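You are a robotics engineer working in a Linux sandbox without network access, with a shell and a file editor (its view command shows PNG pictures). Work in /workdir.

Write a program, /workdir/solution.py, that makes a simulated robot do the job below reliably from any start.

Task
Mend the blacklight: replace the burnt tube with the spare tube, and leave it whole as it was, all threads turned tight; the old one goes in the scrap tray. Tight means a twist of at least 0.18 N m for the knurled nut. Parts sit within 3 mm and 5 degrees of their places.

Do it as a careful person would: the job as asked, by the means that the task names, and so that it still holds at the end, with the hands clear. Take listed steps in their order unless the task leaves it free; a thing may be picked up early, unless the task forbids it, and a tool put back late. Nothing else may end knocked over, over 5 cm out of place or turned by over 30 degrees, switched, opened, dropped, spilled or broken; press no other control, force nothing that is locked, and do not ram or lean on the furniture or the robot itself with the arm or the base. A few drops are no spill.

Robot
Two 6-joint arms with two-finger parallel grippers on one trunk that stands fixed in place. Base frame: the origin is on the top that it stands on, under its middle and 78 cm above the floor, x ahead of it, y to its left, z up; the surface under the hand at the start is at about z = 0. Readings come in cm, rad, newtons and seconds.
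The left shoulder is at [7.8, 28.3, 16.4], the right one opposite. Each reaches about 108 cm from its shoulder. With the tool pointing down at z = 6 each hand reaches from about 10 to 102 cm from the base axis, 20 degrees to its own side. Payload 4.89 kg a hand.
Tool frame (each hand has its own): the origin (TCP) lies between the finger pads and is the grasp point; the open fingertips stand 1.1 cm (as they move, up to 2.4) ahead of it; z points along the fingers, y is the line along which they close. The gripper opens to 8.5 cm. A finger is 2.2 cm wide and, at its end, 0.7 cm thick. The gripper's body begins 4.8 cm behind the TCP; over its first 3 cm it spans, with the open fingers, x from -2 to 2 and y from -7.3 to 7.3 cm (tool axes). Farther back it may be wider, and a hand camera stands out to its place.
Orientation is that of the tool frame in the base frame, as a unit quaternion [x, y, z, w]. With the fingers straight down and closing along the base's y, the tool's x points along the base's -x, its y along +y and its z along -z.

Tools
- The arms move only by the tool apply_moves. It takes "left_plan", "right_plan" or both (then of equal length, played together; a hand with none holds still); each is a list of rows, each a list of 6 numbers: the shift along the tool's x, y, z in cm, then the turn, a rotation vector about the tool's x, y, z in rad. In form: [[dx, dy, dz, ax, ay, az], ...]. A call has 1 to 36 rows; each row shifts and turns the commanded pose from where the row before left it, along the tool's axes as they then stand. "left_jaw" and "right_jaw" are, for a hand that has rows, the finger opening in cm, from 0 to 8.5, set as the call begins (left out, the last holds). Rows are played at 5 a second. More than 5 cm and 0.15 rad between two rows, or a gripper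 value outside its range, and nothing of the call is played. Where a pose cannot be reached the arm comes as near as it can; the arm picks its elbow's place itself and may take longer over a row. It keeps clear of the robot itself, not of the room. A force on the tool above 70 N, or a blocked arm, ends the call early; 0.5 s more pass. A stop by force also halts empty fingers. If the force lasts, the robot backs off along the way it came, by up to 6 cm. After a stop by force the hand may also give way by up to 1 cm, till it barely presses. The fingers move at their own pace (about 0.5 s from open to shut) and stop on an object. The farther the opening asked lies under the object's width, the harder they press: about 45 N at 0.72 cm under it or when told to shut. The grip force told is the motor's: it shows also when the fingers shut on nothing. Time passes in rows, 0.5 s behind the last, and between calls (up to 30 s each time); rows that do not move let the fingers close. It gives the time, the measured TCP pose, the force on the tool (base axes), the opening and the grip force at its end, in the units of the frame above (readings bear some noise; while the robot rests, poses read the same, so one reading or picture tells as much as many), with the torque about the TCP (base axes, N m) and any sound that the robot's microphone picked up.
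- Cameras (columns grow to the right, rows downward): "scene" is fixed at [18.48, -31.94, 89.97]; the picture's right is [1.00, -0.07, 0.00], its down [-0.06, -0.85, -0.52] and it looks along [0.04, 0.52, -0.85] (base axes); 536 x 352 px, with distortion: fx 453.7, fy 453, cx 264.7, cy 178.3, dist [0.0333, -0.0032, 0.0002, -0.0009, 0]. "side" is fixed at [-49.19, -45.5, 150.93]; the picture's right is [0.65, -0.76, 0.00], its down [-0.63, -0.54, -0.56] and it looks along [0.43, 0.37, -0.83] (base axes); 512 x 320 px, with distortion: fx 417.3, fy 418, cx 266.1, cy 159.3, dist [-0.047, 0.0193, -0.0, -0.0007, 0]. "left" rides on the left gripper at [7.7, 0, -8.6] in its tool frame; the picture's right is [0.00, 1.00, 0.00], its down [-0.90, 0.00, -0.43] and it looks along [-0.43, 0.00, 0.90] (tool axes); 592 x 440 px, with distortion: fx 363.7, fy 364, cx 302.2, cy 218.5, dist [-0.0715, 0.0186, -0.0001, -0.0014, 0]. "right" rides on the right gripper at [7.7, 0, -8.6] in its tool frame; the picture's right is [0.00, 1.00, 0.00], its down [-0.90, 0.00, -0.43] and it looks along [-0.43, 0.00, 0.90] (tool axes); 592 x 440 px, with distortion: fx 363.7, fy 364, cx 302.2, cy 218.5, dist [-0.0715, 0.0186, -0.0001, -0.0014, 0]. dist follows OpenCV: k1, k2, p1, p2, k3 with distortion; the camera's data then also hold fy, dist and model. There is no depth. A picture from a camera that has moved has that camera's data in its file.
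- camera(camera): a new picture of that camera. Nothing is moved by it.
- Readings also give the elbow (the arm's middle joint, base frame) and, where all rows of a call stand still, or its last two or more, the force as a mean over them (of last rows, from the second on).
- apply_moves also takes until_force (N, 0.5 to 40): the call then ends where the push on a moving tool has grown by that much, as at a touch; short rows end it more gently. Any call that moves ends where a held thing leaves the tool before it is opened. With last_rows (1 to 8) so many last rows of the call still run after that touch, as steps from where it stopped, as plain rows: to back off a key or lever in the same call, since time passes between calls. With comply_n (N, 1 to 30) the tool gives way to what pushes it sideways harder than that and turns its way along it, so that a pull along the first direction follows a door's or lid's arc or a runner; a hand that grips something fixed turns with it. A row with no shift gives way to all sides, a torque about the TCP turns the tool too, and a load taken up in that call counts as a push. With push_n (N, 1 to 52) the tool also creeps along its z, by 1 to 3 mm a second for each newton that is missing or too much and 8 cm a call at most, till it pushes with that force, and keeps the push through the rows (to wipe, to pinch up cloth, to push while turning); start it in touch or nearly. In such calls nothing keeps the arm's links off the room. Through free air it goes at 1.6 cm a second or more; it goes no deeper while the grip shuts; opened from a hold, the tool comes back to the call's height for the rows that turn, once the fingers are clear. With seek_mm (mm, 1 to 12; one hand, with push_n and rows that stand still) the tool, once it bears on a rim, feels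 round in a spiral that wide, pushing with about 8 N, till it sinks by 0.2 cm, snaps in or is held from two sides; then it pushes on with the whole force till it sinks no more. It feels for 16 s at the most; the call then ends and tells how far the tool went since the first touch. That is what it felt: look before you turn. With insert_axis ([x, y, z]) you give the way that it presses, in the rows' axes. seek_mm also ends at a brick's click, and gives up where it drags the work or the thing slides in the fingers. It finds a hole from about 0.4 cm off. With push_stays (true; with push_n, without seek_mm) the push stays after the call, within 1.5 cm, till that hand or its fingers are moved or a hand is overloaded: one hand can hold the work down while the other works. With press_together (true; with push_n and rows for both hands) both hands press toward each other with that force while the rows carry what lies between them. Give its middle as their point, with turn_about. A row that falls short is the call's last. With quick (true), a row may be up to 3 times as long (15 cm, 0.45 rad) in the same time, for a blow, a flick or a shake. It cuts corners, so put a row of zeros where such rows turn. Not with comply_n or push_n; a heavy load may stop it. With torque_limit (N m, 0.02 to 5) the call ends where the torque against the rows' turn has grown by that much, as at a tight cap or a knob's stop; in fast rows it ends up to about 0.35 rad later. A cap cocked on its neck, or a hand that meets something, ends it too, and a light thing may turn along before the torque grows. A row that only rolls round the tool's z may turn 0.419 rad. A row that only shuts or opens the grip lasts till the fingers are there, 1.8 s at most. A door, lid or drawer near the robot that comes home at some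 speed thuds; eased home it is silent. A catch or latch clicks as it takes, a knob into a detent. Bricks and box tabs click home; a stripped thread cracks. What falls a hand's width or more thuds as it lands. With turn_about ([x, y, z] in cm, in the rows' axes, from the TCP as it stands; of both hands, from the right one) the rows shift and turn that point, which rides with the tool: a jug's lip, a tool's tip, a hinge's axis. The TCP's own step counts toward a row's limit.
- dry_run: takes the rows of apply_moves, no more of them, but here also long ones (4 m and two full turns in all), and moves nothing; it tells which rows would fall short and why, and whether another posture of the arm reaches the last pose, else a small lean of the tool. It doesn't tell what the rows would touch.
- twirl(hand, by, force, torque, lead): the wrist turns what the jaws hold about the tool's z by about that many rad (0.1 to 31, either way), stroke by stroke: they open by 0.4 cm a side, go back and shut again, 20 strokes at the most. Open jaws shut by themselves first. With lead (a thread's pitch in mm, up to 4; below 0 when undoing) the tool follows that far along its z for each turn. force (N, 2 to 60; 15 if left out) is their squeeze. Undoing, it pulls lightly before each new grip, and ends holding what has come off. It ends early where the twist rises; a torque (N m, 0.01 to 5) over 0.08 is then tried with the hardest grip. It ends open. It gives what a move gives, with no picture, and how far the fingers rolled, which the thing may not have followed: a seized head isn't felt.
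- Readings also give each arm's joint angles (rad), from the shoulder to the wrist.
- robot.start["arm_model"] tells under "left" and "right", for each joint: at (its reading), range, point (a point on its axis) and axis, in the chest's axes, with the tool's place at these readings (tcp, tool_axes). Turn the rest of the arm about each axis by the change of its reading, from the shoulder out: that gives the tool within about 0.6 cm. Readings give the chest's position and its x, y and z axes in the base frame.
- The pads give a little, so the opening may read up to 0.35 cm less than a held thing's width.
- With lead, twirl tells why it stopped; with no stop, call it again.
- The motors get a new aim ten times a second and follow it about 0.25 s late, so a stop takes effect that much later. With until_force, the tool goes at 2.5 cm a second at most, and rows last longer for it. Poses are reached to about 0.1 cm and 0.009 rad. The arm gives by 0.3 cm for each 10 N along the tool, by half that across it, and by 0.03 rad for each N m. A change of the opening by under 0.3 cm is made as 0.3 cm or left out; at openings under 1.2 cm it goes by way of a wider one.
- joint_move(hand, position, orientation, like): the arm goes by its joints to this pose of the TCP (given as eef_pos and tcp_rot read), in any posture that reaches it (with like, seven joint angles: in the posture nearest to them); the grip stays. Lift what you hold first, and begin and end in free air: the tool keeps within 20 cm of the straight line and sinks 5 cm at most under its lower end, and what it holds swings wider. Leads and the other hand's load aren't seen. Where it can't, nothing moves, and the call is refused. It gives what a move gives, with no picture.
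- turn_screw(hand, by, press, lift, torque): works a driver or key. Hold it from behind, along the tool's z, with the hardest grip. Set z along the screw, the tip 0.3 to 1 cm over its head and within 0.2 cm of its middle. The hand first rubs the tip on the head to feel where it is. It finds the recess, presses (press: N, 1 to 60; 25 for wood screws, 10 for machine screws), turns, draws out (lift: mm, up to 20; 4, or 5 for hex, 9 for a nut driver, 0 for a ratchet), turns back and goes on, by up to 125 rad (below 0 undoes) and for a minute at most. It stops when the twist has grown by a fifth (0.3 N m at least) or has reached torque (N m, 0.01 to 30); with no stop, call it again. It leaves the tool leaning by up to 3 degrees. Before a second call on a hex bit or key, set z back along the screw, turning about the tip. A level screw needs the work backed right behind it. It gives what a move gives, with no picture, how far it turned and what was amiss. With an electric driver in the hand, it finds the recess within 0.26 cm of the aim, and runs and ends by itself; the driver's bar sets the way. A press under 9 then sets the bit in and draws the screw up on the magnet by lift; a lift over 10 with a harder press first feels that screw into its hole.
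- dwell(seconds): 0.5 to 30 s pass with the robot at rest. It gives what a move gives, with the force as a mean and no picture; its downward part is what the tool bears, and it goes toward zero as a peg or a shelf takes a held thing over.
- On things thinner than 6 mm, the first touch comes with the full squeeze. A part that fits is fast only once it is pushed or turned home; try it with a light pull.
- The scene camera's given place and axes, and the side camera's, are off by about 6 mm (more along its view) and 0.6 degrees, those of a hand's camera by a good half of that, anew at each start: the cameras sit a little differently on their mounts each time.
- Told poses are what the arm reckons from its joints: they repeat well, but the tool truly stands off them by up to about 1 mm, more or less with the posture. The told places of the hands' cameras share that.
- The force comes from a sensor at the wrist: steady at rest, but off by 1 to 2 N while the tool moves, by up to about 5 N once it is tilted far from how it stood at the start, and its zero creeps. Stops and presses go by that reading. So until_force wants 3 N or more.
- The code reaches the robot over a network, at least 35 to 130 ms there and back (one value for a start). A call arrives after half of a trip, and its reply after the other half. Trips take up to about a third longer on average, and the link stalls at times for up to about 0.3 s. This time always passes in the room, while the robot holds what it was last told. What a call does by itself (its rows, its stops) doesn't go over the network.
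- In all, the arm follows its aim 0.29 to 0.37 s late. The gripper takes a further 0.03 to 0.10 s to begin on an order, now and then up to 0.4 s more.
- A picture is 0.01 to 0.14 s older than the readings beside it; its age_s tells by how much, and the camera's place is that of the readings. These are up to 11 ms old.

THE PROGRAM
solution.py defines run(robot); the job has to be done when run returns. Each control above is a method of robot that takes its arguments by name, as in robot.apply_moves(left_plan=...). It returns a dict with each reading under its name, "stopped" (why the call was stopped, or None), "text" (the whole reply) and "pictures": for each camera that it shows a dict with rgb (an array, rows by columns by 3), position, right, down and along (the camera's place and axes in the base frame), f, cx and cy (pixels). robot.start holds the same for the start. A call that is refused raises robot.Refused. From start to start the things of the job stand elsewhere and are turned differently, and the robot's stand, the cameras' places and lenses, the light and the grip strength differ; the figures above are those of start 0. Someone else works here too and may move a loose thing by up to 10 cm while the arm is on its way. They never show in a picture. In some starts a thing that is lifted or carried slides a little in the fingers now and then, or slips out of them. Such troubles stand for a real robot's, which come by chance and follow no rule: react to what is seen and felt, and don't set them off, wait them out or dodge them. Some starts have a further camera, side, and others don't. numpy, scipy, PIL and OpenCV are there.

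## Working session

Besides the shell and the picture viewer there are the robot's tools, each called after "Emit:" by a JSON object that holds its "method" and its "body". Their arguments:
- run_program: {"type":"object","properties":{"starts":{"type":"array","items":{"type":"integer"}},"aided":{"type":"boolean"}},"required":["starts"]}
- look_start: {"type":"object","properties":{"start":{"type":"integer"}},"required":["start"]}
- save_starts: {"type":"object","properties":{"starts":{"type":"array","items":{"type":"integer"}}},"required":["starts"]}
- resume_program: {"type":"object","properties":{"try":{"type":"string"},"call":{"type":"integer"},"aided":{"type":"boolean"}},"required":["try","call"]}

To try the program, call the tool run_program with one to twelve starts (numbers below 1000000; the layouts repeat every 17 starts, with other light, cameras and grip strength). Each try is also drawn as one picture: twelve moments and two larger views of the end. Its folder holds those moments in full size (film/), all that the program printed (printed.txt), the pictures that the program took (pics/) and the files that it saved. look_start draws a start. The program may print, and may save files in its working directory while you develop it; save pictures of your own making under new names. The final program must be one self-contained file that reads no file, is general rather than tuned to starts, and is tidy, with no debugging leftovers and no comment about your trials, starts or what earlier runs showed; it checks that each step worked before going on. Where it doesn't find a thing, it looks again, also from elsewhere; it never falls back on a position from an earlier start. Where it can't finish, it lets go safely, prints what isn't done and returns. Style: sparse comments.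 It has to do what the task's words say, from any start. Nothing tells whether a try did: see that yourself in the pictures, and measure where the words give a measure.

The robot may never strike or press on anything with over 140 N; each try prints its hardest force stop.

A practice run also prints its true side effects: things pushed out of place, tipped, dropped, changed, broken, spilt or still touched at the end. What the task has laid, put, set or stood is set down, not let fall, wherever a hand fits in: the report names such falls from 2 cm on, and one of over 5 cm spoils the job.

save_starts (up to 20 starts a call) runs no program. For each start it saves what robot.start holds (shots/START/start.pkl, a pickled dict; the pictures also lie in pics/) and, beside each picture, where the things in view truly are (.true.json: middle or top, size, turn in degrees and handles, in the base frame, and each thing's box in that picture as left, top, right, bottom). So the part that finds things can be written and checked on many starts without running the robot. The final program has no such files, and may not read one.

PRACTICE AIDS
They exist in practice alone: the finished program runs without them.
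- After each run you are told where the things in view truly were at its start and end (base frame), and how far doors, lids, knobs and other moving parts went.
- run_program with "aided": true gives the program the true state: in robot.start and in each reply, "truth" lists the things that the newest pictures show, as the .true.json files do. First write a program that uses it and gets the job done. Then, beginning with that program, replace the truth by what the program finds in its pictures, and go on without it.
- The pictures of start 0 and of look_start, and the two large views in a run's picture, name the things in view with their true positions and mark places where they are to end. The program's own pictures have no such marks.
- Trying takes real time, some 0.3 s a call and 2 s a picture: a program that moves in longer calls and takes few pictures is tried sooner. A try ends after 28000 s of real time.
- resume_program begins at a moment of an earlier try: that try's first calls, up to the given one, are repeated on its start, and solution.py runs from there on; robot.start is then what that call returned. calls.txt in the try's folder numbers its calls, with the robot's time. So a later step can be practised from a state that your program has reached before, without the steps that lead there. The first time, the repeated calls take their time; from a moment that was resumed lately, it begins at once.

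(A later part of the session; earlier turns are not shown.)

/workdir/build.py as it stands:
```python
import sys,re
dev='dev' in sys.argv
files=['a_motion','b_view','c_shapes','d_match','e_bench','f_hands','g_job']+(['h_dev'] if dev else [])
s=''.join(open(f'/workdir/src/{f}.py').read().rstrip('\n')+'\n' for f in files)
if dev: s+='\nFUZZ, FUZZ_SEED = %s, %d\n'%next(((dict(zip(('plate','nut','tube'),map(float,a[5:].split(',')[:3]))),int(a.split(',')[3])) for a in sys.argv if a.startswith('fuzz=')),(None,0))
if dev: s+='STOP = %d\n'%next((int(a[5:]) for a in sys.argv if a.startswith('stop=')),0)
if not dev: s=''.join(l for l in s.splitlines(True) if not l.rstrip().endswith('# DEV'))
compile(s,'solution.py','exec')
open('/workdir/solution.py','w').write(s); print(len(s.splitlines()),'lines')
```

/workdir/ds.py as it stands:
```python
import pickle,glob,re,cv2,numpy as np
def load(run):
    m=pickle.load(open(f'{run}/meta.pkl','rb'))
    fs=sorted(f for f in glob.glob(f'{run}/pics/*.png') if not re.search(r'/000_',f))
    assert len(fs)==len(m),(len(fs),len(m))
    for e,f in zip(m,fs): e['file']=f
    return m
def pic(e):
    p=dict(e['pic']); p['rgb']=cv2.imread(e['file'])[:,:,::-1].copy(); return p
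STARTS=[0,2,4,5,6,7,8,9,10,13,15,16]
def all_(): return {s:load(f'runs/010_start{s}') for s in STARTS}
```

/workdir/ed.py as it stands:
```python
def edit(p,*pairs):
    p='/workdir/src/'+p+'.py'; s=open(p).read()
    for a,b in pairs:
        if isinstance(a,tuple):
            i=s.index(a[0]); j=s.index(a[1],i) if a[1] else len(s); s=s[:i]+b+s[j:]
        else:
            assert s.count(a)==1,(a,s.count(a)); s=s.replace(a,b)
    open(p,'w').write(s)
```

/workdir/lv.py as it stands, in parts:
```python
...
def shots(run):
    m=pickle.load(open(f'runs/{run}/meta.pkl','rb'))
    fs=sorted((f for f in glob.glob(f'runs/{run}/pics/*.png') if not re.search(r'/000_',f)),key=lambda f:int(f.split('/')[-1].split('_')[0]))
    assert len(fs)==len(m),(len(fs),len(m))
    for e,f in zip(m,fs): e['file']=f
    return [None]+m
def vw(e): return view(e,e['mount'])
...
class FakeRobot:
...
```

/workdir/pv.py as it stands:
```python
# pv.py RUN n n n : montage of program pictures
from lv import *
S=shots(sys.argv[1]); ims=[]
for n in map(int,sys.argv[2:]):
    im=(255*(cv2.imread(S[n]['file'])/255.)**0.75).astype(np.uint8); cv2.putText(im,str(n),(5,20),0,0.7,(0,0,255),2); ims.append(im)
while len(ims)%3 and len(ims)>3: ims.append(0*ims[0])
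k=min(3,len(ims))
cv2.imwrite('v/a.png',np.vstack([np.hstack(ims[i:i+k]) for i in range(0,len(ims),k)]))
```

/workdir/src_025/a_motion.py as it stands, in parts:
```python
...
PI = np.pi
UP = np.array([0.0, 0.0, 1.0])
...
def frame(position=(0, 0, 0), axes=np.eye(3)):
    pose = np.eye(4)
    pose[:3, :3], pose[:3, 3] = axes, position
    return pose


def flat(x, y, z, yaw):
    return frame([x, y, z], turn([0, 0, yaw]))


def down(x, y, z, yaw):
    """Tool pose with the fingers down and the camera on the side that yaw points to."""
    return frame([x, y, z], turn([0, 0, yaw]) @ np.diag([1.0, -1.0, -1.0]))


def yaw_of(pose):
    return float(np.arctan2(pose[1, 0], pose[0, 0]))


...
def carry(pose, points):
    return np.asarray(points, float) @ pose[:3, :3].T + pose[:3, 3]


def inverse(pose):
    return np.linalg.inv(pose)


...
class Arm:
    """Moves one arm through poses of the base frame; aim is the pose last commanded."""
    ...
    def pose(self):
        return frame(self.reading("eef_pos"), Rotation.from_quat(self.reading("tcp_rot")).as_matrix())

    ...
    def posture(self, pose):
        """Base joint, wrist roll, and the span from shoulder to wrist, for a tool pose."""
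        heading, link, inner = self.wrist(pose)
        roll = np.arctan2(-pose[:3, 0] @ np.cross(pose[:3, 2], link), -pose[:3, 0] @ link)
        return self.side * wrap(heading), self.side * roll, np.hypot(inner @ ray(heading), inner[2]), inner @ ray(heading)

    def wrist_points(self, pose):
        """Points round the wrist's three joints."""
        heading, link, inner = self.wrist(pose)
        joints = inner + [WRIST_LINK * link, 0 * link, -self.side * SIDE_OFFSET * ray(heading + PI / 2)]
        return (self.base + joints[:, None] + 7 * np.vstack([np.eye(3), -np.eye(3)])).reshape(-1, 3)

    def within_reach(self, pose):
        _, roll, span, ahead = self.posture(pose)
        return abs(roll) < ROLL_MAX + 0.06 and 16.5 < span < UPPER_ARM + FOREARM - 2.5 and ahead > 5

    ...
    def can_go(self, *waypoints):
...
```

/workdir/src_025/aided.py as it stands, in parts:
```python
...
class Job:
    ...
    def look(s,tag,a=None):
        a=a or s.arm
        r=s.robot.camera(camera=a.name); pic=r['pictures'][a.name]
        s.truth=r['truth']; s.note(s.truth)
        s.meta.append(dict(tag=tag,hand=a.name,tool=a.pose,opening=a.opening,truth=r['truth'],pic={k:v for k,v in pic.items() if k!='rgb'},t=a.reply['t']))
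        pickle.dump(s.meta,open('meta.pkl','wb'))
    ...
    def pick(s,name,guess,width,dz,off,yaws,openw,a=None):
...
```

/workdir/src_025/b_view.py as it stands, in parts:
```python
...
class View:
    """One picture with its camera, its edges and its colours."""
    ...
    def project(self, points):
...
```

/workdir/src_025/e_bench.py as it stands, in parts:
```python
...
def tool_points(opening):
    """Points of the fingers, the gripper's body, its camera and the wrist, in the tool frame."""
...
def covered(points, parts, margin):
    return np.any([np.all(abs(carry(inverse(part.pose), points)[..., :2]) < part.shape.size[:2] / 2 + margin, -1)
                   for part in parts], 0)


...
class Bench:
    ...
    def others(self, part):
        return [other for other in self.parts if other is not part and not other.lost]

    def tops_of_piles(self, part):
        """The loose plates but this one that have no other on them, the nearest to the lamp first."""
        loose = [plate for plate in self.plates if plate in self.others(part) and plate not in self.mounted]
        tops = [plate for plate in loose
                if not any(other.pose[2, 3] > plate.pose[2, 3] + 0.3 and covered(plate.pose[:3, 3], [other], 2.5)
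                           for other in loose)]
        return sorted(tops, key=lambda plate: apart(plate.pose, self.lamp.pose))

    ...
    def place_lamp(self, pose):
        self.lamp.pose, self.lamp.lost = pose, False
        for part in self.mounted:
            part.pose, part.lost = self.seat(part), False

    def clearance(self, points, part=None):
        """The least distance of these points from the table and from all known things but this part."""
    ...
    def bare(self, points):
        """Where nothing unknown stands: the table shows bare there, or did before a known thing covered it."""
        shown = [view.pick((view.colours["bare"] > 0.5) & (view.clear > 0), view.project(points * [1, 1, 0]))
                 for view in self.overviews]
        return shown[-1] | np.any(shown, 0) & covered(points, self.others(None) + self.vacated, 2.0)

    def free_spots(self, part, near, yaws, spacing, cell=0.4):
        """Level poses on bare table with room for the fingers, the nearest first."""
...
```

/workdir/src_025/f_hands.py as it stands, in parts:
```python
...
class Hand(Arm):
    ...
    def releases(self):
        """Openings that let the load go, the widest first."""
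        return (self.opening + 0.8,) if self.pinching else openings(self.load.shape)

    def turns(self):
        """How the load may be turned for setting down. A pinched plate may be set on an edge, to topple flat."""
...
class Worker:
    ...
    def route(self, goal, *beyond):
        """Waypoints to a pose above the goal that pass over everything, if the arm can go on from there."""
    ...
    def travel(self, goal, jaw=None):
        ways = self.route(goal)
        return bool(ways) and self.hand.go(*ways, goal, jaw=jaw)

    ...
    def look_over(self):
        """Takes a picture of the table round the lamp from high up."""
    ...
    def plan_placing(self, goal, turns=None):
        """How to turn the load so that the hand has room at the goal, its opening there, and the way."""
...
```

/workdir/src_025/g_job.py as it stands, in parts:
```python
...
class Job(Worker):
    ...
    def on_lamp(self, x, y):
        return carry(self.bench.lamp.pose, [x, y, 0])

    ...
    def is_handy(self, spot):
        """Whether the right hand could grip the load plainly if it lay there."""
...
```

```bash
cd /workdir && grep -n "" runs/026_start22/log.txt | tail -32 | cut -c1-330; cat t30.py; cat t51.py; python3 pv.py 026_start22 79 81
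```

```text
350: 579.8    mv r [18.89 12.32  3.98] y-0 e[ 0.03 -0.02  0.01] F[-0.26  0.14  0.64] T[ 0.12 -0.06  0.02] o2.99 g17.4  
351: 581.5    mv r [18.87 12.31 12.75] y-0 e[ 0.01 -0.03  0.02] F[-0.1 -0.1 -0.9] T[ 0.1  -0.02  0.02] o2.99 g17.6  
352: 581.5 hold filter pane #76 ok e0.82 c0.90 s0.43 at [18.66  3.68  9.9 ] y-89.8 t17.4 rel [-0.15  8.66  2.82]
353: 581.5 LAY HANDY filter pane
354: 584.3    mv r [ 7.63 -9.36 12.02] y-1 e[0.02 0.   0.03] F[ 0.3 -0.3 -0.3] T[0.13 0.11 0.01] o2.99 g18.0  
355: 584.3 hold filter pane #77 ok e0.73 c0.97 s0.42 at [  8.24 -18.     9.05] y-90.3 t1.2 rel [-0.16  8.66  2.96]
356: 586.3    mv r [ 7.5  -9.37  4.7 ] y-0 e[0.   0.02 0.03] F[-0.1 -0.6 -0.5] T[0.17 0.02 0.04] o2.99 g17.3  
357: 588.2    mv r [ 7.49 -9.38  3.26] y-0 e[-0.01  0.01  0.  ] F[0.1 0.  0. ] T[0.11 0.09 0.01] o2.99 g17.0 STOP stopped in row 5 (right hand): the force on the tool changed by as much as was asked; the 
358: 589.3    mv r [ 7.48 -9.38  3.26] y-0 e[-0.  0.  0.] F[ 0.02 -0.29  0.54] T[0.04 0.03 0.02] o3.82 g0.0  
359: 591.5    mv r [ 6.54 -9.49 14.04] y-0 e[-0.01 -0.03  0.02] F[-0.3  0.2 -0.4] T[-0.03 -0.03 -0.02] o3.82 g0.0  
360: 591.5 track filter pane #78 ok e0.90 c0.86 s0.99 at [  8.23 -18.01   0.45] y-89.9 t0.0
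361: 591.5 STEP take the tube guard off
362: 594.9    mv r [22.17  5.   39.92] y0 e[ 0.02 -0.   -0.01] F[-0.64 -0.16  1.19] T[ 0.02 -0.07  0.  ] o8.53 g0.0  
363: 594.9 leaflet leaflet #79 ok e0.68 c0.75 s1.00 at [36.73 10.2   0.  ] y-92.7 t0.0
364: 594.9 track lamp bezel #79 ok e0.85 c0.99 s1.00 at [24.09  4.86  0.4 ] y-89.7 t0.0
365: 594.9 track filter pane #79 ok e0.74 c0.98 s1.00 at [  8.15 -17.98   0.45] y-89.9 t0.0
366: 594.9 grasp tube guard right 0.000 6.600 [-3.   -0.    1.85]
367: 598.6    mv r [12.99  2.01 14.02] y-90 e[ 0.01 -0.01  0.02] F[-0.49  0.4  -0.22] T[-0.04 -0.05  0.02] o6.62 g0.1  
368: 598.6 lamp blacklight #80 ok e0.96 c0.80 s1.00 at [12.98  5.    0.  ] y-90.2 t0.0
369: 600.2    mv r [12.99  2.    9.86] y-90 e[ 0.01 -0.    0.01] F[-0.4  0.1  0.9] T[-0.02 -0.06  0.02] o6.62 g0.1  
370: 602.5    mv r [12.98  2.03  6.79] y-90 e[ 0.01  0.02 -0.04] F[-0.1 -0.1  0.6] T[-0.01 -0.01  0.01] o6.62 g0.0  
371: 603.8    mv r [12.98  2.02  6.79] y-90 e[ 0.01  0.01 -0.04] F[-0.06 -0.18  0.64] T[-0.01 -0.01  0.02] o5.62 g18.3  
372: 604.9    mv r [12.99  2.03  7.6 ] y-90 e[ 0.01  0.02 -0.02] F[-0.2 -0.1 -0.3] T[-0.01 -0.02  0.01] o5.62 g18.0  
373: 606.3    mv r [13.    2.02 10.91] y-90 e[ 0.02  0.01 -0.02] F[-0.9 -0.2 -0.3] T[ 0.   -0.12 -0.01] o5.62 g18.6  
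374: 606.3 hold tube guard #81 ok e0.68 c0.98 s0.57 at [13.02  5.01  9.04] y-90.2 t0.1 rel [-3.   -0.02  1.89]
375: 606.3 LAY HANDY tube guard
376: 606.3 TROUBLE there is no room to set the tube guard down
377: 610.8    mv r [12.98  2.02  6.77] y-90 e[-0.    0.01  0.  ] F[0.3 0.6 1.3] T[-0.04  0.02  0.02] o5.62 g18.6 STOP stopped in row 13 (right hand): the force on the tool changed by as much as was asked; the
378: 611.9    mv r [12.97  2.01  6.77] y-90 e[-0. -0.  0.] F[-0.09  0.12  0.86] T[-0.01 -0.01  0.02] o6.12 g0.0  
379: 613.6    mv r [12.98  2.02 14.  ] y-90 e[ 0.01  0.01 -0.  ] F[-0.2 -0.4 -0.4] T[ 0.05 -0.03  0.01] o6.12 g0.1  
380: 614.8    mv r [12.98  2.02 13.99] y-90 e[ 0.    0.   -0.01] F[-0.45 -0.28 -0.41] T[-0.01 -0.06  0.  ] o6.91 g0.0  
381: 616.5    mv r [13.01  1.98 30.01] y-90 e[ 0.01 -0.01  0.01] F[-0.4  0.  -0.3] T[-0.02 -0.05  0.01] o6.91 g0.1  
from lv import *
import time
def show(tag,b,part,e,ok,t0):
    ts=[t for t in e['truth'] if t['name']==part.name and 'centre' in t]
    t=min(ts,key=lambda t:norm(part.pose[:3,3]-t['centre'])) if ts and part.pose is not None else None
    print(tag,ok,part.name,'UTI'[NUTS.index(part.shape)] if part.shape in NUTS else '',*(('err',np.round(part.pose[:3,3]-t['centre'],1),'yaw',round(np.degrees(yaw_of(part.pose))),'tt',t['tilt']) if ok and t else ()),LAST[0],round(time.time()-t0,1))
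LAST=['']
def log(tag,m=None,*a): LAST[0]=f'e{m.edges:.2f} c{m.colour:.2f} sc{m.score:.2f}' if m else ''
import lv; 
for k,f in vars(Bench).items():
    if callable(f): f.__globals__['log']=log
if __name__=='__main__':
  for run,ns,near in (('016_start13',(18,19,20,21,24),(19.5,3.8,1.3)),('016_start7',(13,16),(12.8,-25.2,.8)),('015_start8',(12,13),(21,1.9,1))):
    S=shots(run)
    for n in ns:
        b=truth_bench(S,n); v=vw(S[n]); nut=min(b.nuts,key=lambda p:norm(p.pose[:3,3]-near)); true=nut.pose
        nut.lost=True; nut.pose=shifted(true,[-3,2,8]); t0=time.time()
        ok=b.search(v,nut); show(f'{run} {n} search',b,nut,S[n],ok,t0)
        if ok: t0=time.time(); show('      track',b,nut,S[n],b.track(v,nut),t0)
  S=shots('016_start16')
  for n in (37,38,39):
    b=truth_bench(S,n); v=vw(S[n]); p=b.burnt; p.lost=True; p.pose=flat(14.35,-4.32,9.56,-PI/2); t0=time.time()
    ok=b.search(v,p); show(f'{n} search',b,p,S[n],ok,t0)
    if ok: print(p.pose[2],[(round(g.cost,1),g.opening,g.hold[:3,3]) for g in grasps(p.shape,p.pose) if all(b.clearance(carry(g.tool,tool_points(g.opening)-UP*k),p)>.05 for k in (0,2,4))][:3])
from t30 import *
Arm.can_go.__globals__["log_dry"]=lambda *a:None
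S=shots('025_start21'); w=Job(FakeRobot()); b=w.bench; w.use=lambda h: setattr(w,'hand',h)
R=np.radians
b.place_lamp(flat(17.93,.04,0,-PI/2))
for p,P in ((b.leaflet,flat(41.96,9.67,0,R(-94))),(b.tray,flat(25,-29,1.3,-PI/2)),(b.spare,flat(13.2,21.4,.8,R(-125))),(b.plates[2],flat(27.3,.44,.4,R(-90.4))),(b.plates[1],flat(27.3,.42,1.25,R(-90.3))),(b.nuts[0],flat(26.2,-13.55,.8,0)),(b.nuts[1],flat(26.17,14.5,.8,0)),(b.plates[0],flat(24.16,-.1,1.96,R(-88.8))@frame(axes=turn([R(12.7),0,0])))):
    p.pose,p.lost=P,False; b.mounted.discard(p)
b.overviews=[vw(S[91])]; p=b.plates[0]; w.right.aim=down(25,0,26,0)
g,_=w.plan_grasp(p,[]); print(g.cost,g.hold.round(2),g.tool.round(2))
h=w.right; h.load,h.hold=p,g.hold@frame([0,0,-.11]); h.aim=shifted(g.tool,UP*7.9); h.reply=dict(h.reply,right_opening=2.61); p.pose=h.aim@h.hold
below=b.tops_of_piles(p); print([q.name for q in below]); goal=below[0].pose@frame(UP*.85); print('handy',w.is_handy(goal))
print(w.plan_placing(goal))
print([q[:3,3] for q in islice(b.free_spots(p,w.on_lamp(0,9.6),-PI/2+np.array([0,2,1,3])*PI/4,1.5),5)])
```

View /workdir/v/a.png

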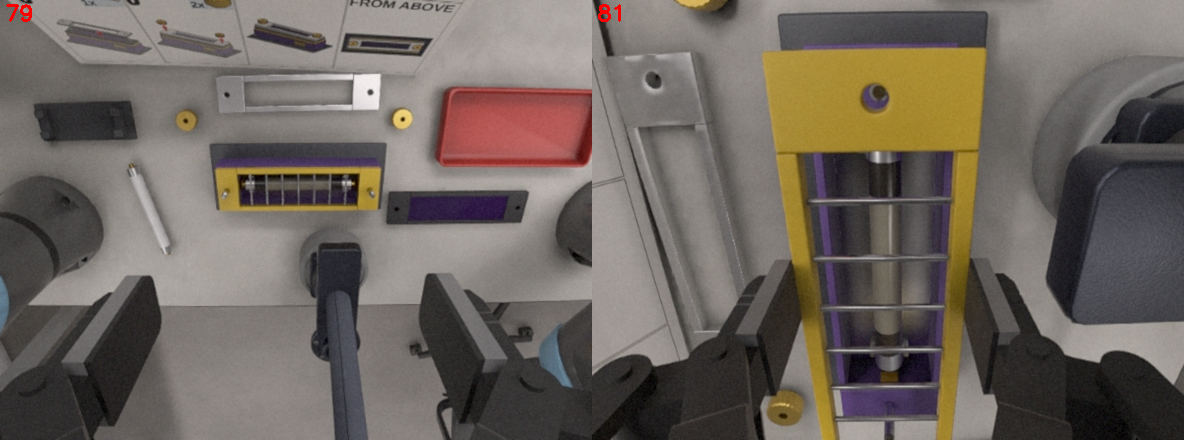

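```bash
cd /workdir && python3 build.py dev && cat lv.py && cat > t52.py <<'E'
from t30 import *
Arm.can_go.__globals__["log_dry"]=lambda *a:None
S=shots('026_start22'); w=Job(FakeRobot()); b=w.bench; w.use=lambda h: setattr(w,'hand',h)
R=np.radians
b.place_lamp(flat(12.98,5,0,R(-90.2)))
for p,P in ((b.leaflet,flat(36.73,10.2,0,R(-92.7))),(b.tray,flat(20,-24,1.3,-PI/2)),(b.spare,flat(8.1,26.4,.8,R(12))),(b.plates[2],flat(24.09,4.86,.4,R(-89.7))),(b.plates[1],flat(8.15,-17.98,.45,R(-89.9))),(b.nuts[0],flat(20.97,-8.32,.8,0)),(b.nuts[1],flat(21.02,19.25,.8,0))):
    p.pose,p.lost=P,False; b.mounted.discard(p)
b.overviews=[vw(S[79])]; p=b.plates[0]; b.mounted.discard(p)
h=w.right; h.load=p; h.aim=down(13,2.02,10.91,-PI/2); p.pose=flat(13.02,5.01,9.04,R(-90.2)); h.hold=inverse(h.aim)@p.pose; h.reply=dict(h.reply,right_opening=5.62)
if __name__=='__main__':
  for q in b.tops_of_piles(p):
    goal=q.pose@frame(UP*(q.shape.top+.4)); print(q.name,'handy',w.is_handy(goal),w.plan_placing(goal) is not None)
    for twin,_ in h.turns():
        tool=goal@twin@inverse(h.hold); print('  ',tool[:3,3],[round(b.clearance(carry(tool,tool_points(o))+UP*.2,p),2) for o in h.releases()],h.within_reach(tool),h.posture(tool),b.clearance(h.wrist_points(tool)), w.route(tool) is not None)
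  print([(q[:3,3],round(np.degrees(yaw_of(q)))) for q in islice(b.free_spots(p,w.on_lamp(0,9.6),-PI/2+np.array([0,2,1,3])*PI/4,1.5),15)])
E
python3 t52.py
```

```text
2088 lines
from vh import *
for f in ('e_bench','f_hands','g_job'): exec(compile(open(f'/workdir/src/{f}.py').read(),f,'exec'))
def log(*a): pass
def shots(run):
    m=pickle.load(open(f'runs/{run}/meta.pkl','rb'))
    fs=sorted((f for f in glob.glob(f'runs/{run}/pics/*.png') if not re.search(r'/000_',f)),key=lambda f:int(f.split('/')[-1].split('_')[0]))
    assert len(fs)==len(m),(len(fs),len(m))
    for e,f in zip(m,fs): e['file']=f
    return [None]+m
def vw(e): return view(e,e['mount'])
def truth_bench(S,n):
    """a bench as the truth has it at picture n"""
    b=Bench([np.array([6,-42,0.]),np.array([6,42,0.])]); last={}; nuts=[]
    for e in S[1:n+1]:
        for t in e['truth']:
            if 'centre' in t: last[t['name']]=t
        k=[t for t in e['truth'] if t['name']=='knurled nut']
        if len(k)==2: nuts=k
        elif k and nuts: nuts[int(np.argmin([norm(np.subtract(x['centre'],k[0]['centre'])) for x in nuts]))]=k[0]
    P=lambda t: flat(*t['centre'],np.radians(t['yaw']))
    b.place_lamp(at_height(P(last['blacklight housing']),0))
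    for part,t in [(p,last.get(p.name)) for p in (b.tray,b.burnt,b.spare,*b.plates)]+list(zip(b.nuts,sorted(nuts,key=lambda t:t['centre'][1]))):
        if t and apart(P(t),b.seat(part) if part in b.seats else frame([99,0,0]))>0.6 or (t and part is b.spare):
            part.pose,part.lost=P(t),False; b.mounted.discard(part)
    if 'leaflet' in last: b.leaflet.pose,b.leaflet.lost=at_height(P(last['leaflet']),0),False
    return b
class FakeRobot:
    def __init__(s): s.start=pickle.load(open('shots/0/start.pkl','rb'))
    def dry_run(s,**k): return {'text':''}
def fake_worker(S,n):
    w=Worker(FakeRobot()); b=truth_bench(S,n); b.pillars=w.bench.pillars; w.bench=b
    w.right.aim=S[n]['tool'] if S[n]['hand']=='right' else down(25,0,42,0); w.left.aim=down(28,22,40,0)
    def use(h): w.hand=h
    w.use=use
    return w
def log_dry(*a): pass
lamp bezel handy False False
   [24.096  1.87   3.07 ] [np.float64(0.0), np.float64(0.0)] True (np.float64(0.8926854528301815), np.float64(-0.6868375202246872), np.float64(37.13951006521302), np.float64(35.513184986481555)) 3.8724765051934225 True
   [24.084  7.85   3.07 ] [np.float64(0.0), np.float64(0.0)] True (np.float64(0.9667896695363325), np.float64(2.528859350071258), np.float64(42.70215062758824), np.float64(41.295481208253705)) 0.8787260475727476 False
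filter pane handy True False
   [  8.146 -20.97    3.17 ] [np.float64(1.07), np.float64(0.8)] False (np.float64(0.7808079820519533), np.float64(-0.7952243324989264), np.float64(12.663441283140422), np.float64(6.326282093895679)) 20.37 False
   [  8.154 -14.99    3.17 ] [np.float64(1.07), np.float64(0.8)] True (np.float64(0.9727172192004918), np.float64(2.5382775582394057), np.float64(17.417944405790216), np.float64(13.529371283367112)) 20.37 False
[]
```

```bash
cd /workdir && cat > t53.py <<'E'
from vh import *
import json
ims=[]
for k in (0,3,7,10,13,16):
    st=pickle.load(open(f'shots/{k}/start.pkl','rb'))
    for cam in ('scene',):
        pic=st['pictures'][cam]; v=View(pic,np.eye(4)); im=np.ascontiguousarray(pic['rgb']).copy()
        P=np.array([[1,-60,0],[45,-60,0],[45,60,0],[1,60,0],[1,-60,0.]])
        pts=np.vstack([np.linspace(a,b,20) for a,b in zip(P,P[1:])])
        cv2.polylines(im,[v.project(pts).round().astype(np.int32)],False,(0,255,0),1)
        ims.append(cv2.resize(im,(536,352)))
im=np.vstack([np.hstack(ims[:3]),np.hstack(ims[3:])])
cv2.imwrite('v/a.png',im[...,::-1])
E
python3 t53.py
```

```text
(no output)
```

View /workdir/v/a.png

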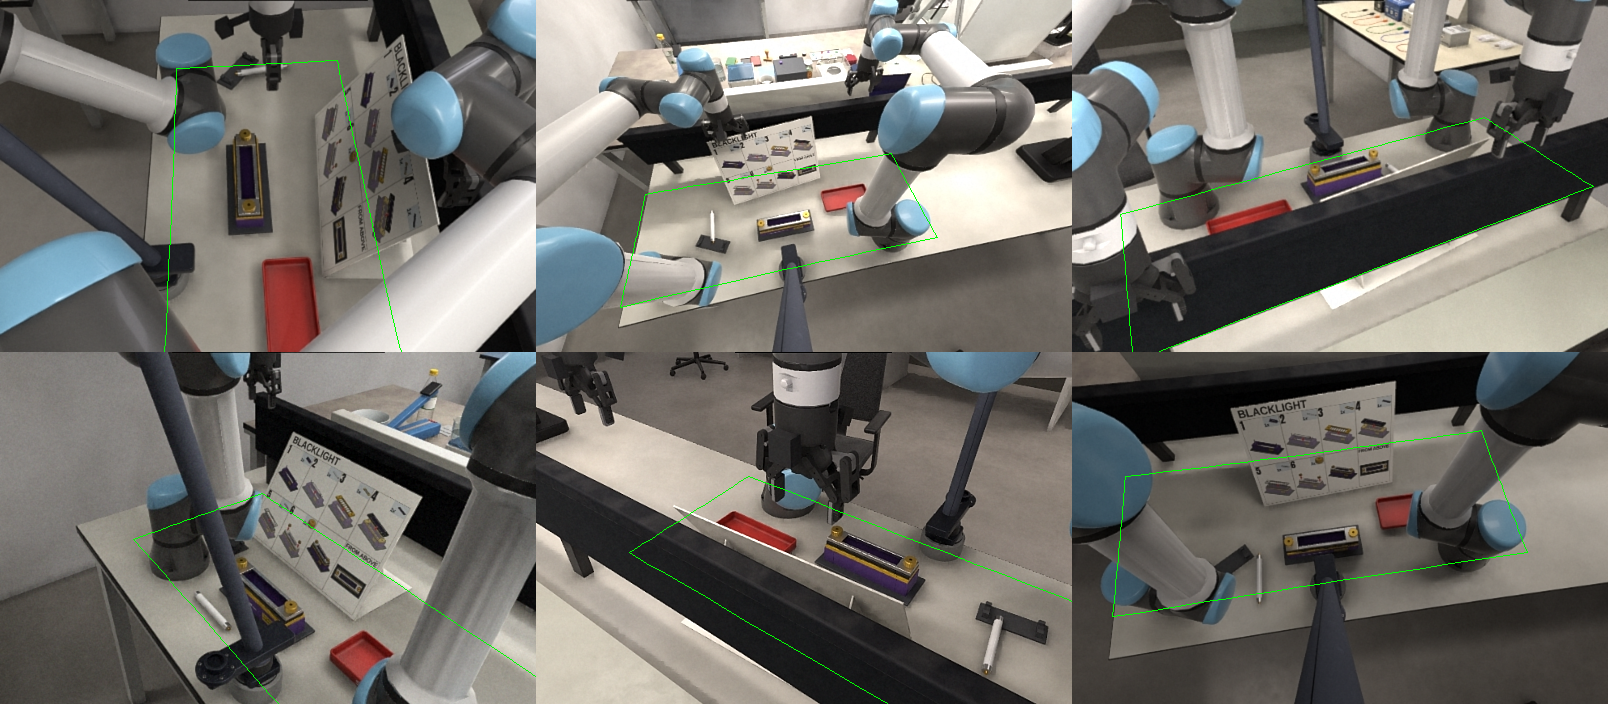

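```bash
cd /workdir && cat > /tmp/e.py <<'E'
from ed import edit
edit('e_bench',
('''        """Where nothing unknown stands: the table shows bare there, or did before a known thing covered it."""
        shown = [view.pick((view.colours["bare"] > 0.5) & (view.clear > 0), view.project(points * [1, 1, 0]))
                 for view in self.overviews]
        return shown[-1] | np.any(shown, 0) & covered(points, self.others(None) + self.vacated, 2.0)
''','''        """Where nothing unknown stands: the table last showed bare there, or did before a known thing covered it."""
        now = ever = False
        for view in self.overviews:
            pixels = view.project(points * [1, 1, 0])
            now = np.where(view.pick(view.clear, pixels), view.pick(view.colours["bare"], pixels) > 0.5, now)
            ever = ever | now
        return now | ever & covered(points, self.others(None) + self.vacated, 2.0)
'''),
('np.arange(1, 45, cell), np.arange(-60, 60, cell)','np.arange(1, 42, cell), np.arange(-60, 56, cell)'))
edit('g_job',
('''        view = self.look_over()
        for part in (bench.tray, bench.spare):
''','''        view = self.look_over()
        for y in (20, -28):
            if self.travel(down(33, y, 40, 0)):
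                bench.overviews.append(hand.look())
        for part in (bench.tray, bench.spare):
'''))
E
PYTHONPATH=. python3 /tmp/e.py && python3 build.py dev fuzz=3,0,0,2002 stop=6 && python3 t52.py | tail -1
```

```text
2094 lines
[]
```

Emit:
{"method": "run_program", "body": {"starts": [22,24,27,33,28,31], "aided": true}}

```text
start 22: the program ran to its end; ended at 683 s after 393 calls; force stops 0; side effects: none; picture: runs/027_start22/film.png
truly, at the start (base frame, cm): tube guard middle [13.0, 5.0, 5.0], turned -90.0 degrees; filter pane middle [13.0, 5.0, 5.8], turned -90.0 degrees; lamp bezel middle [13.0, 5.0, 6.7], turned -90.0 degrees; spare tube middle [8.1, 26.4, 0.8], turned 12.0 degrees; knurled nut middle [13.0, 14.0, 7.9], turned -90.0 degrees; knurled nut middle [13.0, -4.0, 7.9], turned -90.0 degrees; scrap top [20.0, -24.0, 0.4], turned -90.0 degrees
truly, at the end (base frame, cm): tube guard middle [13.0, 5.0, 5.0], turned -90.0 degrees; filter pane middle [9.3, -18.0, 0.5], turned -92.0 degrees; lamp bezel middle [24.6, 4.8, 0.4], turned 88.0 degrees; spare tube middle [8.1, 26.4, 0.8], turned 12.0 degrees; knurled nut middle [21.0, 19.1, 0.8], turned -45.0 degrees; knurled nut middle [21.0, -8.4, 0.8], turned -44.0 degrees; burnt tube middle [13.0, 5.0, 3.2], turned -90.0 degrees; scrap top [20.0, -24.0, 0.4], turned -90.0 degrees; blacklight housing middle [13.0, 5.0, 3.9], turned -90.0 degrees; leaflet middle [36.9, 10.3, 13.3], turned -93.0 degrees; scrap tray middle [20.0, -24.0, 1.3], turned -90.0 degrees; tube cradle middle [21.0, 33.0, 1.1], turned -90.0 degrees
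Stopped, because there is no room to set the tube guard down. Not done: take the tube guard off; drop test; drop test; drop test.

start 24: the program ran to its end; ended at 704 s after 448 calls; force stops 0; side effects: none; picture: runs/027_start24/film.png
truly, at the start (base frame, cm): tube guard middle [13.0, 0.0, 5.0], turned -90.0 degrees; filter pane middle [13.0, 0.0, 5.8], turned -90.0 degrees; lamp bezel middle [13.0, 0.0, 6.7], turned -90.0 degrees; spare tube middle [17.6, 16.7, 0.8], turned -170.0 degrees; knurled nut middle [13.0, 9.0, 7.9], turned -90.0 degrees; knurled nut middle [13.0, -9.0, 7.9], turned -90.0 degrees; scrap top [20.0, -29.0, 0.4], turned -90.0 degrees; leaflet middle [38.6, -1.2, 13.3], turned -84.0 degrees; scrap tray middle [20.0, -29.0, 1.3], turned -90.0 degrees
truly, at the end (base frame, cm): tube guard middle [23.6, 0.1, 2.1], turned -90.0 degrees; filter pane middle [23.9, 0.0, 1.3], turned -90.0 degrees; lamp bezel middle [23.5, -0.1, 0.4], turned -90.0 degrees; spare tube middle [17.6, 16.7, 0.8], turned -170.0 degrees; knurled nut middle [14.3, 21.1, 0.8], turned -44.0 degrees; knurled nut middle [11.4, -15.7, 0.8], turned -44.0 degrees; burnt tube middle [13.0, 0.0, 3.2], turned -90.0 degrees; scrap top [20.0, -29.0, 0.4], turned -90.0 degrees; blacklight housing middle [13.0, 0.0, 3.9], turned -90.0 degrees; leaflet middle [38.6, -1.2, 13.3], turned -84.0 degrees; scrap tray middle [20.0, -29.0, 1.3], turned -90.0 degrees; tube cradle middle [21.0, 28.0, 1.1], turned -90.0 degrees
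The blacklight is mended and the burnt tube lies in the scrap tray.

start 27: the program ran to its end; ended at 758 s after 461 calls; force stops 0; side effects: none; picture: runs/027_start27/film.png
truly, at the start (base frame, cm): tube guard middle [13.0, 15.0, 5.0], turned -90.0 degrees; filter pane middle [13.0, 15.0, 5.8], turned -90.0 degrees; lamp bezel middle [13.0, 15.0, 6.7], turned -90.0 degrees; spare tube middle [3.2, 21.4, 0.8], turned 90.0 degrees; knurled nut middle [13.0, 24.0, 7.9], turned -90.0 degrees; knurled nut middle [13.0, 6.0, 7.9], turned -90.0 degrees; scrap top [20.0, -14.0, 0.4], turned -90.0 degrees; leaflet middle [36.6, 21.8, 13.3], turned -91.0 degrees; tube cradle middle [21.0, 43.0, 1.1], turned -90.0 degrees
truly, at the end (base frame, cm): 
The blacklight is mended and the burnt tube lies in the scrap tray.

start 33: the program ran to its end; ended at 726 s after 438 calls; force stops 0; side effects: none; picture: runs/027_start33/film.png
truly, at the start (base frame, cm): tube guard middle [13.0, 0.0, 5.0], turned -90.0 degrees; filter pane middle [13.0, 0.0, 5.8], turned -90.0 degrees; lamp bezel middle [13.0, 0.0, 6.7], turned -90.0 degrees; spare tube middle [5.6, 19.5, 0.8], turned -3.0 degrees; knurled nut middle [13.0, 9.0, 7.9], turned -90.0 degrees; knurled nut middle [13.0, -9.0, 7.9], turned -90.0 degrees; scrap top [20.0, -29.0, 0.4], turned -90.0 degrees; leaflet middle [39.1, -3.8, 13.3], turned -86.0 degrees; scrap tray middle [20.0, -29.0, 1.3], turned -90.0 degrees
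truly, at the end (base frame, cm): tube guard middle [22.6, 1.2, 2.1], turned -91.0 degrees; filter pane middle [22.6, 1.2, 1.3], turned -91.0 degrees; lamp bezel middle [22.6, -0.1, 0.4], turned -91.0 degrees; spare tube middle [5.6, 19.5, 0.8], turned -3.0 degrees; knurled nut middle [21.0, 14.4, 0.8], turned -41.0 degrees; knurled nut middle [11.4, -15.5, 0.8], turned -44.0 degrees; burnt tube middle [12.9, 0.0, 3.2], turned -90.0 degrees; scrap top [20.0, -29.0, 0.4], turned -90.0 degrees; leaflet middle [39.1, -3.8, 13.3], turned -86.0 degrees; blacklight housing middle [12.9, 0.0, 3.9], turned -90.0 degrees; scrap tray middle [20.0, -29.0, 1.3], turned -90.0 degrees; tube cradle middle [11.2, 27.5, 1.1], turned -59.0 degrees
The blacklight is mended and the burnt tube lies in the scrap tray.

start 28: the program ran to its end; ended at 707 s after 449 calls; force stops 0; side effects: none; picture: runs/027_start28/film.png
truly, at the start (base frame, cm): tube guard middle [18.0, 0.0, 5.0], turned -90.0 degrees; filter pane middle [18.0, 0.0, 5.8], turned -90.0 degrees; lamp bezel middle [18.0, 0.0, 6.7], turned -90.0 degrees; spare tube middle [15.8, 22.5, 0.8], turned -46.0 degrees; knurled nut middle [18.0, 9.0, 7.9], turned -90.0 degrees; knurled nut middle [18.0, -9.0, 7.9], turned -90.0 degrees; scrap top [25.0, -29.0, 0.4], turned -90.0 degrees; leaflet middle [43.4, -10.4, 13.3], turned -84.0 degrees
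truly, at the end (base frame, cm): tube guard middle [28.4, 0.1, 2.1], turned -91.0 degrees; filter pane middle [28.4, 0.1, 1.3], turned -91.0 degrees; lamp bezel middle [28.4, 0.2, 0.4], turned -90.0 degrees; spare tube middle [15.8, 22.5, 0.8], turned -46.0 degrees; knurled nut middle [25.9, 14.8, 0.8], turned -44.0 degrees; knurled nut middle [26.3, -13.5, 0.8], turned -15.0 degrees; burnt tube middle [18.0, 0.0, 3.2], turned -90.0 degrees; scrap top [25.0, -29.0, 0.4], turned -90.0 degrees; blacklight housing middle [18.0, 0.0, 3.9], turned -90.0 degrees; leaflet middle [43.4, -10.4, 13.3], turned -84.0 degrees; scrap tray middle [25.0, -29.0, 1.3], turned -90.0 degrees; tube cradle middle [26.0, 28.0, 1.1], turned -90.0 degrees
The blacklight is mended and the burnt tube lies in the scrap tray.

start 31: the program ran to its end; ended at 742 s after 467 calls; force stops 0; side effects: none; picture: runs/027_start31/film.png
truly, at the start (base frame, cm): tube guard middle [18.0, 10.0, 5.0], turned -90.0 degrees; filter pane middle [18.0, 10.0, 5.8], turned -90.0 degrees; lamp bezel middle [18.0, 10.0, 6.7], turned -90.0 degrees; spare tube middle [25.8, 34.9, 1.3], turned -8.0 degrees; knurled nut middle [18.0, 19.0, 7.9], turned -90.0 degrees; knurled nut middle [18.0, 1.0, 7.9], turned -90.0 degrees; scrap top [25.0, -19.0, 0.4], turned -90.0 degrees; leaflet middle [44.5, 10.2, 13.3], turned -93.0 degrees; tube cradle middle [21.0, 33.8, 1.1], turned -115.0 degrees
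truly, at the end (base frame, cm): tube guard middle [28.6, 10.1, 2.1], turned -90.0 degrees; filter pane middle [28.8, 10.1, 1.3], turned -90.0 degrees; lamp bezel middle [28.4, 10.1, 0.4], turned -90.0 degrees; spare tube middle [25.8, 34.9, 1.3], turned -8.0 degrees; knurled nut middle [25.9, 24.3, 0.8], turned -43.0 degrees; knurled nut middle [26.3, -3.6, 0.8], turned -44.0 degrees; burnt tube middle [17.9, 10.0, 3.2], turned -90.0 degrees; scrap top [25.0, -19.0, 0.4], turned -90.0 degrees; blacklight housing middle [17.9, 10.0, 3.9], turned -90.0 degrees; leaflet middle [44.5, 10.2, 13.3], turned -93.0 degrees; scrap tray middle [25.0, -19.0, 1.3], turned -90.0 degrees; tube cradle middle [21.0, 33.8, 1.1], turned -115.0 degrees
The blacklight is mended and the burnt tube lies in the scrap tray.
```

```bash
cd /workdir; head -24 runs/027_start22/log.txt | cut -c1-200; tail -16 runs/027_start22/log.txt | cut -c1-260; cat > t54.py <<'E'
from t30 import *
Arm.can_go.__globals__["log_dry"]=lambda *a:None
S=shots('027_start22'); w=Job(FakeRobot()); b=w.bench; w.use=lambda h: setattr(w,'hand',h)
R=np.radians
b.place_lamp(flat(12.98,5,0,R(-90.2)))
for p,P in ((b.leaflet,flat(36.73,10.2,0,R(-92.7))),(b.tray,flat(20,-24,1.3,-PI/2)),(b.spare,flat(8.1,26.4,.8,R(12))),(b.plates[2],flat(24.6,4.8,.4,R(88))),(b.plates[1],flat(9.3,-18,.45,R(-92))),(b.nuts[0],flat(20.97,-8.32,.8,0)),(b.nuts[1],flat(21.02,19.25,.8,0))):
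    p.pose,p.lost=P,False; b.mounted.discard(p)
ns=[i for i in range(2,len(S)) if abs(S[i]['tool'][2,3]-40)<.3]; print(ns,[S[i]['tool'][:2,3].round() for i in ns])
b.overviews=[vw(S[i]) for i in ns]; p=b.plates[0]; b.mounted.discard(p)
h=w.right; h.load=p; h.aim=down(13,2.02,10.91,-PI/2); p.pose=flat(13.02,5.01,9.04,R(-90.2)); h.hold=inverse(h.aim)@p.pose; h.reply=dict(h.reply,right_opening=5.62)
if __name__=='__main__':
  xs,ys=np.arange(1,42,.4),np.arange(-60,56,.4); grid=np.stack(np.meshgrid(xs,ys,[0],indexing='ij'),-1)[:,:,0]
  im=np.zeros((*grid.shape[:2],3),np.uint8); im[...,1]=b.bare(grid)*200; im[...,2]=covered(grid,b.others(p),.3)*255
  im=cv2.resize(im[::-1,::-1],None,fx=4,fy=4,interpolation=0)
  pics=np.hstack([cv2.imread(S[i]['file']) for i in ns[1:3]])
  out=np.zeros((im.shape[0]+440,1184,3),np.uint8); out[:440]=pics; out[440:,:im.shape[1]]=im; cv2.imwrite('v/a.png',out)
  print([(q[:3,3],round(np.degrees(yaw_of(q)))) for q in islice(b.free_spots(p,w.on_lamp(0,9.6),-PI/2+np.array([0,2,1,3])*PI/4,1.5),15)])
E
python3 t54.py
```

```text
   0.0 STEP look the work over
   1.1    mv l [68.33 35.14 35.98] y180 e[ 0.01 -0.   -0.01] F[-0.6 -1.2  0.1] T[ 0.15 -0.07  0.02] o8.53 g0.1  
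   8.7    mv l [-19.07  35.84  60.03] y-180 e[-0.01 -0.    0.  ] F[-0.6 -0.4  0.9] T[ 0.05 -0.1   0.  ] o8.53 g0.0  
  10.0    mv r [ 62.28 -23.26  36.  ] y180 e[-0.01 -0.01  0.  ] F[-0.3  0.2 -0.4] T[-0.03 -0.03  0.  ] o8.53 g0.0  
  13.9    mv r [24.93 -0.01 42.04] y0 e[-0.03  0.02  0.01] F[ 0.4  0.3 -0.4] T[-0.03  0.04  0.01] o8.53 g0.2  
  15.5    mv r [26.08 -0.03 41.01] y0 e[ 0.06 -0.02  0.  ] F[-0.02  0.35  0.19] T[-0.06 -0.06 -0.01] o8.53 g0.0  
  15.5 search blacklight #1 ok e0.82 c0.95 s1.00 at [13.02  5.57  0.  ] y90.4 t0.0 ERR [0.02 0.57 0.  ] 0.4 tt0
  22.4    mv r [13.05  5.54 23.98] y0 e[ 0.02 -0.02 -0.01] F[-0.18  0.6  -0.31] T[-0.01  0.01 -0.01] o8.53 g0.1  
  24.5    mv r [12.98  5.55 14.01] y0 e[-0.02 -0.    0.  ] F[ 0.1   0.51 -0.14] T[-0.01 -0.01  0.  ] o8.53 g0.0  
  27.2    mv r [13.09  1.55 22.03] y-90 e[ 0.04 -0.01  0.02] F[-0.3  -0.74  0.45] T[-0.04 -0.04  0.  ] o8.53 g0.1  
  29.9    mv r [14.02  5.56 14.04] y-180 e[ 0.01 -0.01  0.03] F[ 0.36  0.86 -0.05] T[0.06 0.01 0.  ] o8.53 g0.0  
  32.1    mv r [17.02  5.6  24.02] y-180 e[0.   0.   0.02] F[-0.29 -0.43  0.36] T[-0.01 -0.06  0.  ] o8.53 g0.1  
  34.6    mv r [12.97  9.57 21.95] y96 e[-0.02  0.   -0.04] F[-0.04  0.5   0.22] T[0.02 0.06 0.01] o8.53 g0.1  
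  34.6 calibrated 0.701 [0.43 0.24 0.52] [0.   0.   0.01]
  41.2    mv r [22.    4.99 40.  ] y-0 e[ 0.   -0.02 -0.  ] F[-0.1  -0.61  0.39] T[ 0.   -0.04  0.  ] o8.53 g0.1  
  41.2 leaflet leaflet #8 ok e0.70 c0.75 s1.00 at [36.66 10.28  0.  ] y-92.7 t0.0 ERR [ -0.14  -0.02 -13.3 ] 0.3 tt0
  44.4    mv r [33.05 19.96 39.98] y-0 e[ 0.03 -0.02 -0.01] F[0.14 0.42 0.54] T[ 0.04 -0.02  0.  ] o8.53 g0.1  
  44.4 search scrap tray #9 ok e0.65 c0.98 s0.91 at [ 20.02 -22.23   1.3 ] y90.1 t0.0
  44.4 search spare tube #9 ok e0.83 c0.99 s1.00 at [ 8.48 26.49  0.79] y11.9 t0.0 ERR [ 0.38  0.09 -0.01] -0.1 tt0
  44.4 STEP take a nut off
  49.6    mv r [21.99  5.05 40.03] y-0 e[-0.01  0.02  0.02] F[-0.3  -0.41 -0.06] T[-0.05  0.03  0.01] o8.53 g0.1  
  49.6 leaflet leaflet #10 ok e0.69 c0.79 s1.00 at [36.68 10.24  0.  ] y-92.6 t0.0 ERR [ -0.12  -0.06 -13.3 ] 0.4 tt0
  54.8    mv r [13.05 -4.01 14.95] y73 e[ 0.03 -0.01  0.04] F[ 0.06  0.37 -0.48] T[-0.01  0.02  0.  ] o3.49 g0.0  
  54.8 lamp blacklight #11 ok e0.99 c0.74 s0.54 at [12.99  5.03  0.  ] y-90.0 t0.0 ERR [-0.01  0.03  0.  ] 0.0 tt0
 661.6 grasp tube guard right 0.000 6.600 [-3.   -0.    1.85]
 665.5    mv r [12.93  1.99 14.05] y-90 e[-0.03 -0.02  0.03] F[-0.31  0.42 -0.18] T[ 0.01 -0.04  0.02] o6.62 g0.1  
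 665.5 lamp blacklight #84 ok e0.98 c0.80 s1.00 at [12.99  5.01  0.  ] y-90.1 t0.0 ERR [-0.01  0.01  0.  ] -0.1 tt0
 667.1    mv r [12.97  1.93  9.91] y-90 e[-0.01 -0.05  0.05] F[-0.4 -0.2  1.1] T[-0.01 -0.06  0.01] o6.62 g0.1  
 669.4    mv r [12.98  1.99  6.82] y-90 e[-0.   -0.01 -0.02] F[-0.4  0.2  0.6] T[-0.03 -0.05  0.02] o6.62 g0.1  
 670.7    mv r [12.97  1.98  6.82] y-90 e[-0.01 -0.02 -0.02] F[-0.37  0.22  1.02] T[-0.09 -0.04  0.01] o5.62 g17.9  
 671.9    mv r [12.96  1.94  7.6 ] y-90 e[-0.02 -0.05 -0.03] F[-0.4 -0.2 -0.9] T[ 0.   -0.06  0.  ] o5.62 g18.2  
 673.2    mv r [12.97  1.95 10.97] y-90 e[-0.01 -0.03  0.03] F[-0.1 -0.1 -0.2] T[-0.01 -0.01  0.  ] o5.62 g17.8  
 673.2 hold tube guard #85 ok e0.71 c0.98 s0.58 at [12.95  4.99  9.01] y-90.1 t0.4 ERR [-0.05 -0.01 -0.09] -0.1 tt0 rel [-3.01  0.03  1.93]
 673.2 LAY HANDY tube guard
 673.2 TROUBLE there is no room to set the tube guard down
 676.9    mv r [13.    1.98  6.83] y-90 e[ 0.02 -0.    0.  ] F[ 0.1 -0.1  1. ] T[0.01 0.02 0.02] o5.62 g17.9 STOP stopped in row 13 (right hand): the force on the tool changed by as much as was asked; the
 678.0    mv r [12.99  1.98  6.82] y-90 e[ 0. -0. -0.] F[-0.28 -0.22  0.93] T[ 0.01 -0.05  0.01] o6.12 g0.1  
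 679.8    mv r [12.98  1.96 13.99] y-90 e[-0.   -0.01 -0.01] F[-0.2 -0.2  0. ] T[ 0.01 -0.02  0.  ] o6.12 g0.0  
 680.9    mv r [12.98  1.96 13.98] y-90 e[ 0.   -0.01 -0.01] F[-0.07 -0.09  0.  ] T[-0.04  0.02  0.  ] o6.91 g0.0  
 682.6    mv r [12.98  1.98 29.99] y-90 e[ 0.    0.   -0.01] F[-0.4 -0.2  0.1] T[ 0.02 -0.06 -0.01] o6.91 g0.1  
[8, 9, 10, 15, 20, 46, 83] [array([22.,  5.]), array([33., 20.]), array([22.,  5.]), array([22.,  5.]), array([22.,  5.]), array([22.,  5.]), array([22.,  5.])]
[(array([27. , 45.2,  0.4]), -90), (array([28.6, 44. ,  0.4]), 0), (array([30.2, 44.4,  0.4]), 0), (array([28.6, 45.6,  0.4]), 0), (array([25. , 44.8,  0.4]), -45), (array([31.4, 45.6,  0.4]), 0), (array([29.8, 46.8,  0.4]), 0), (array([28.2, 47.6,  0.4]), 0), (array([31.4, 47.2,  0.4]), 0), (array([29.8, 48.4,  0.4]), 0), (array([27.8, 49.2,  0.4]), 0), (array([31.4, 48.8,  0.4]), 0), (array([29.4, 50. ,  0.4]), 0), (array([27.4, 50.8,  0.4]), 0), (array([31. , 50.4,  0.4]), 0)]
```

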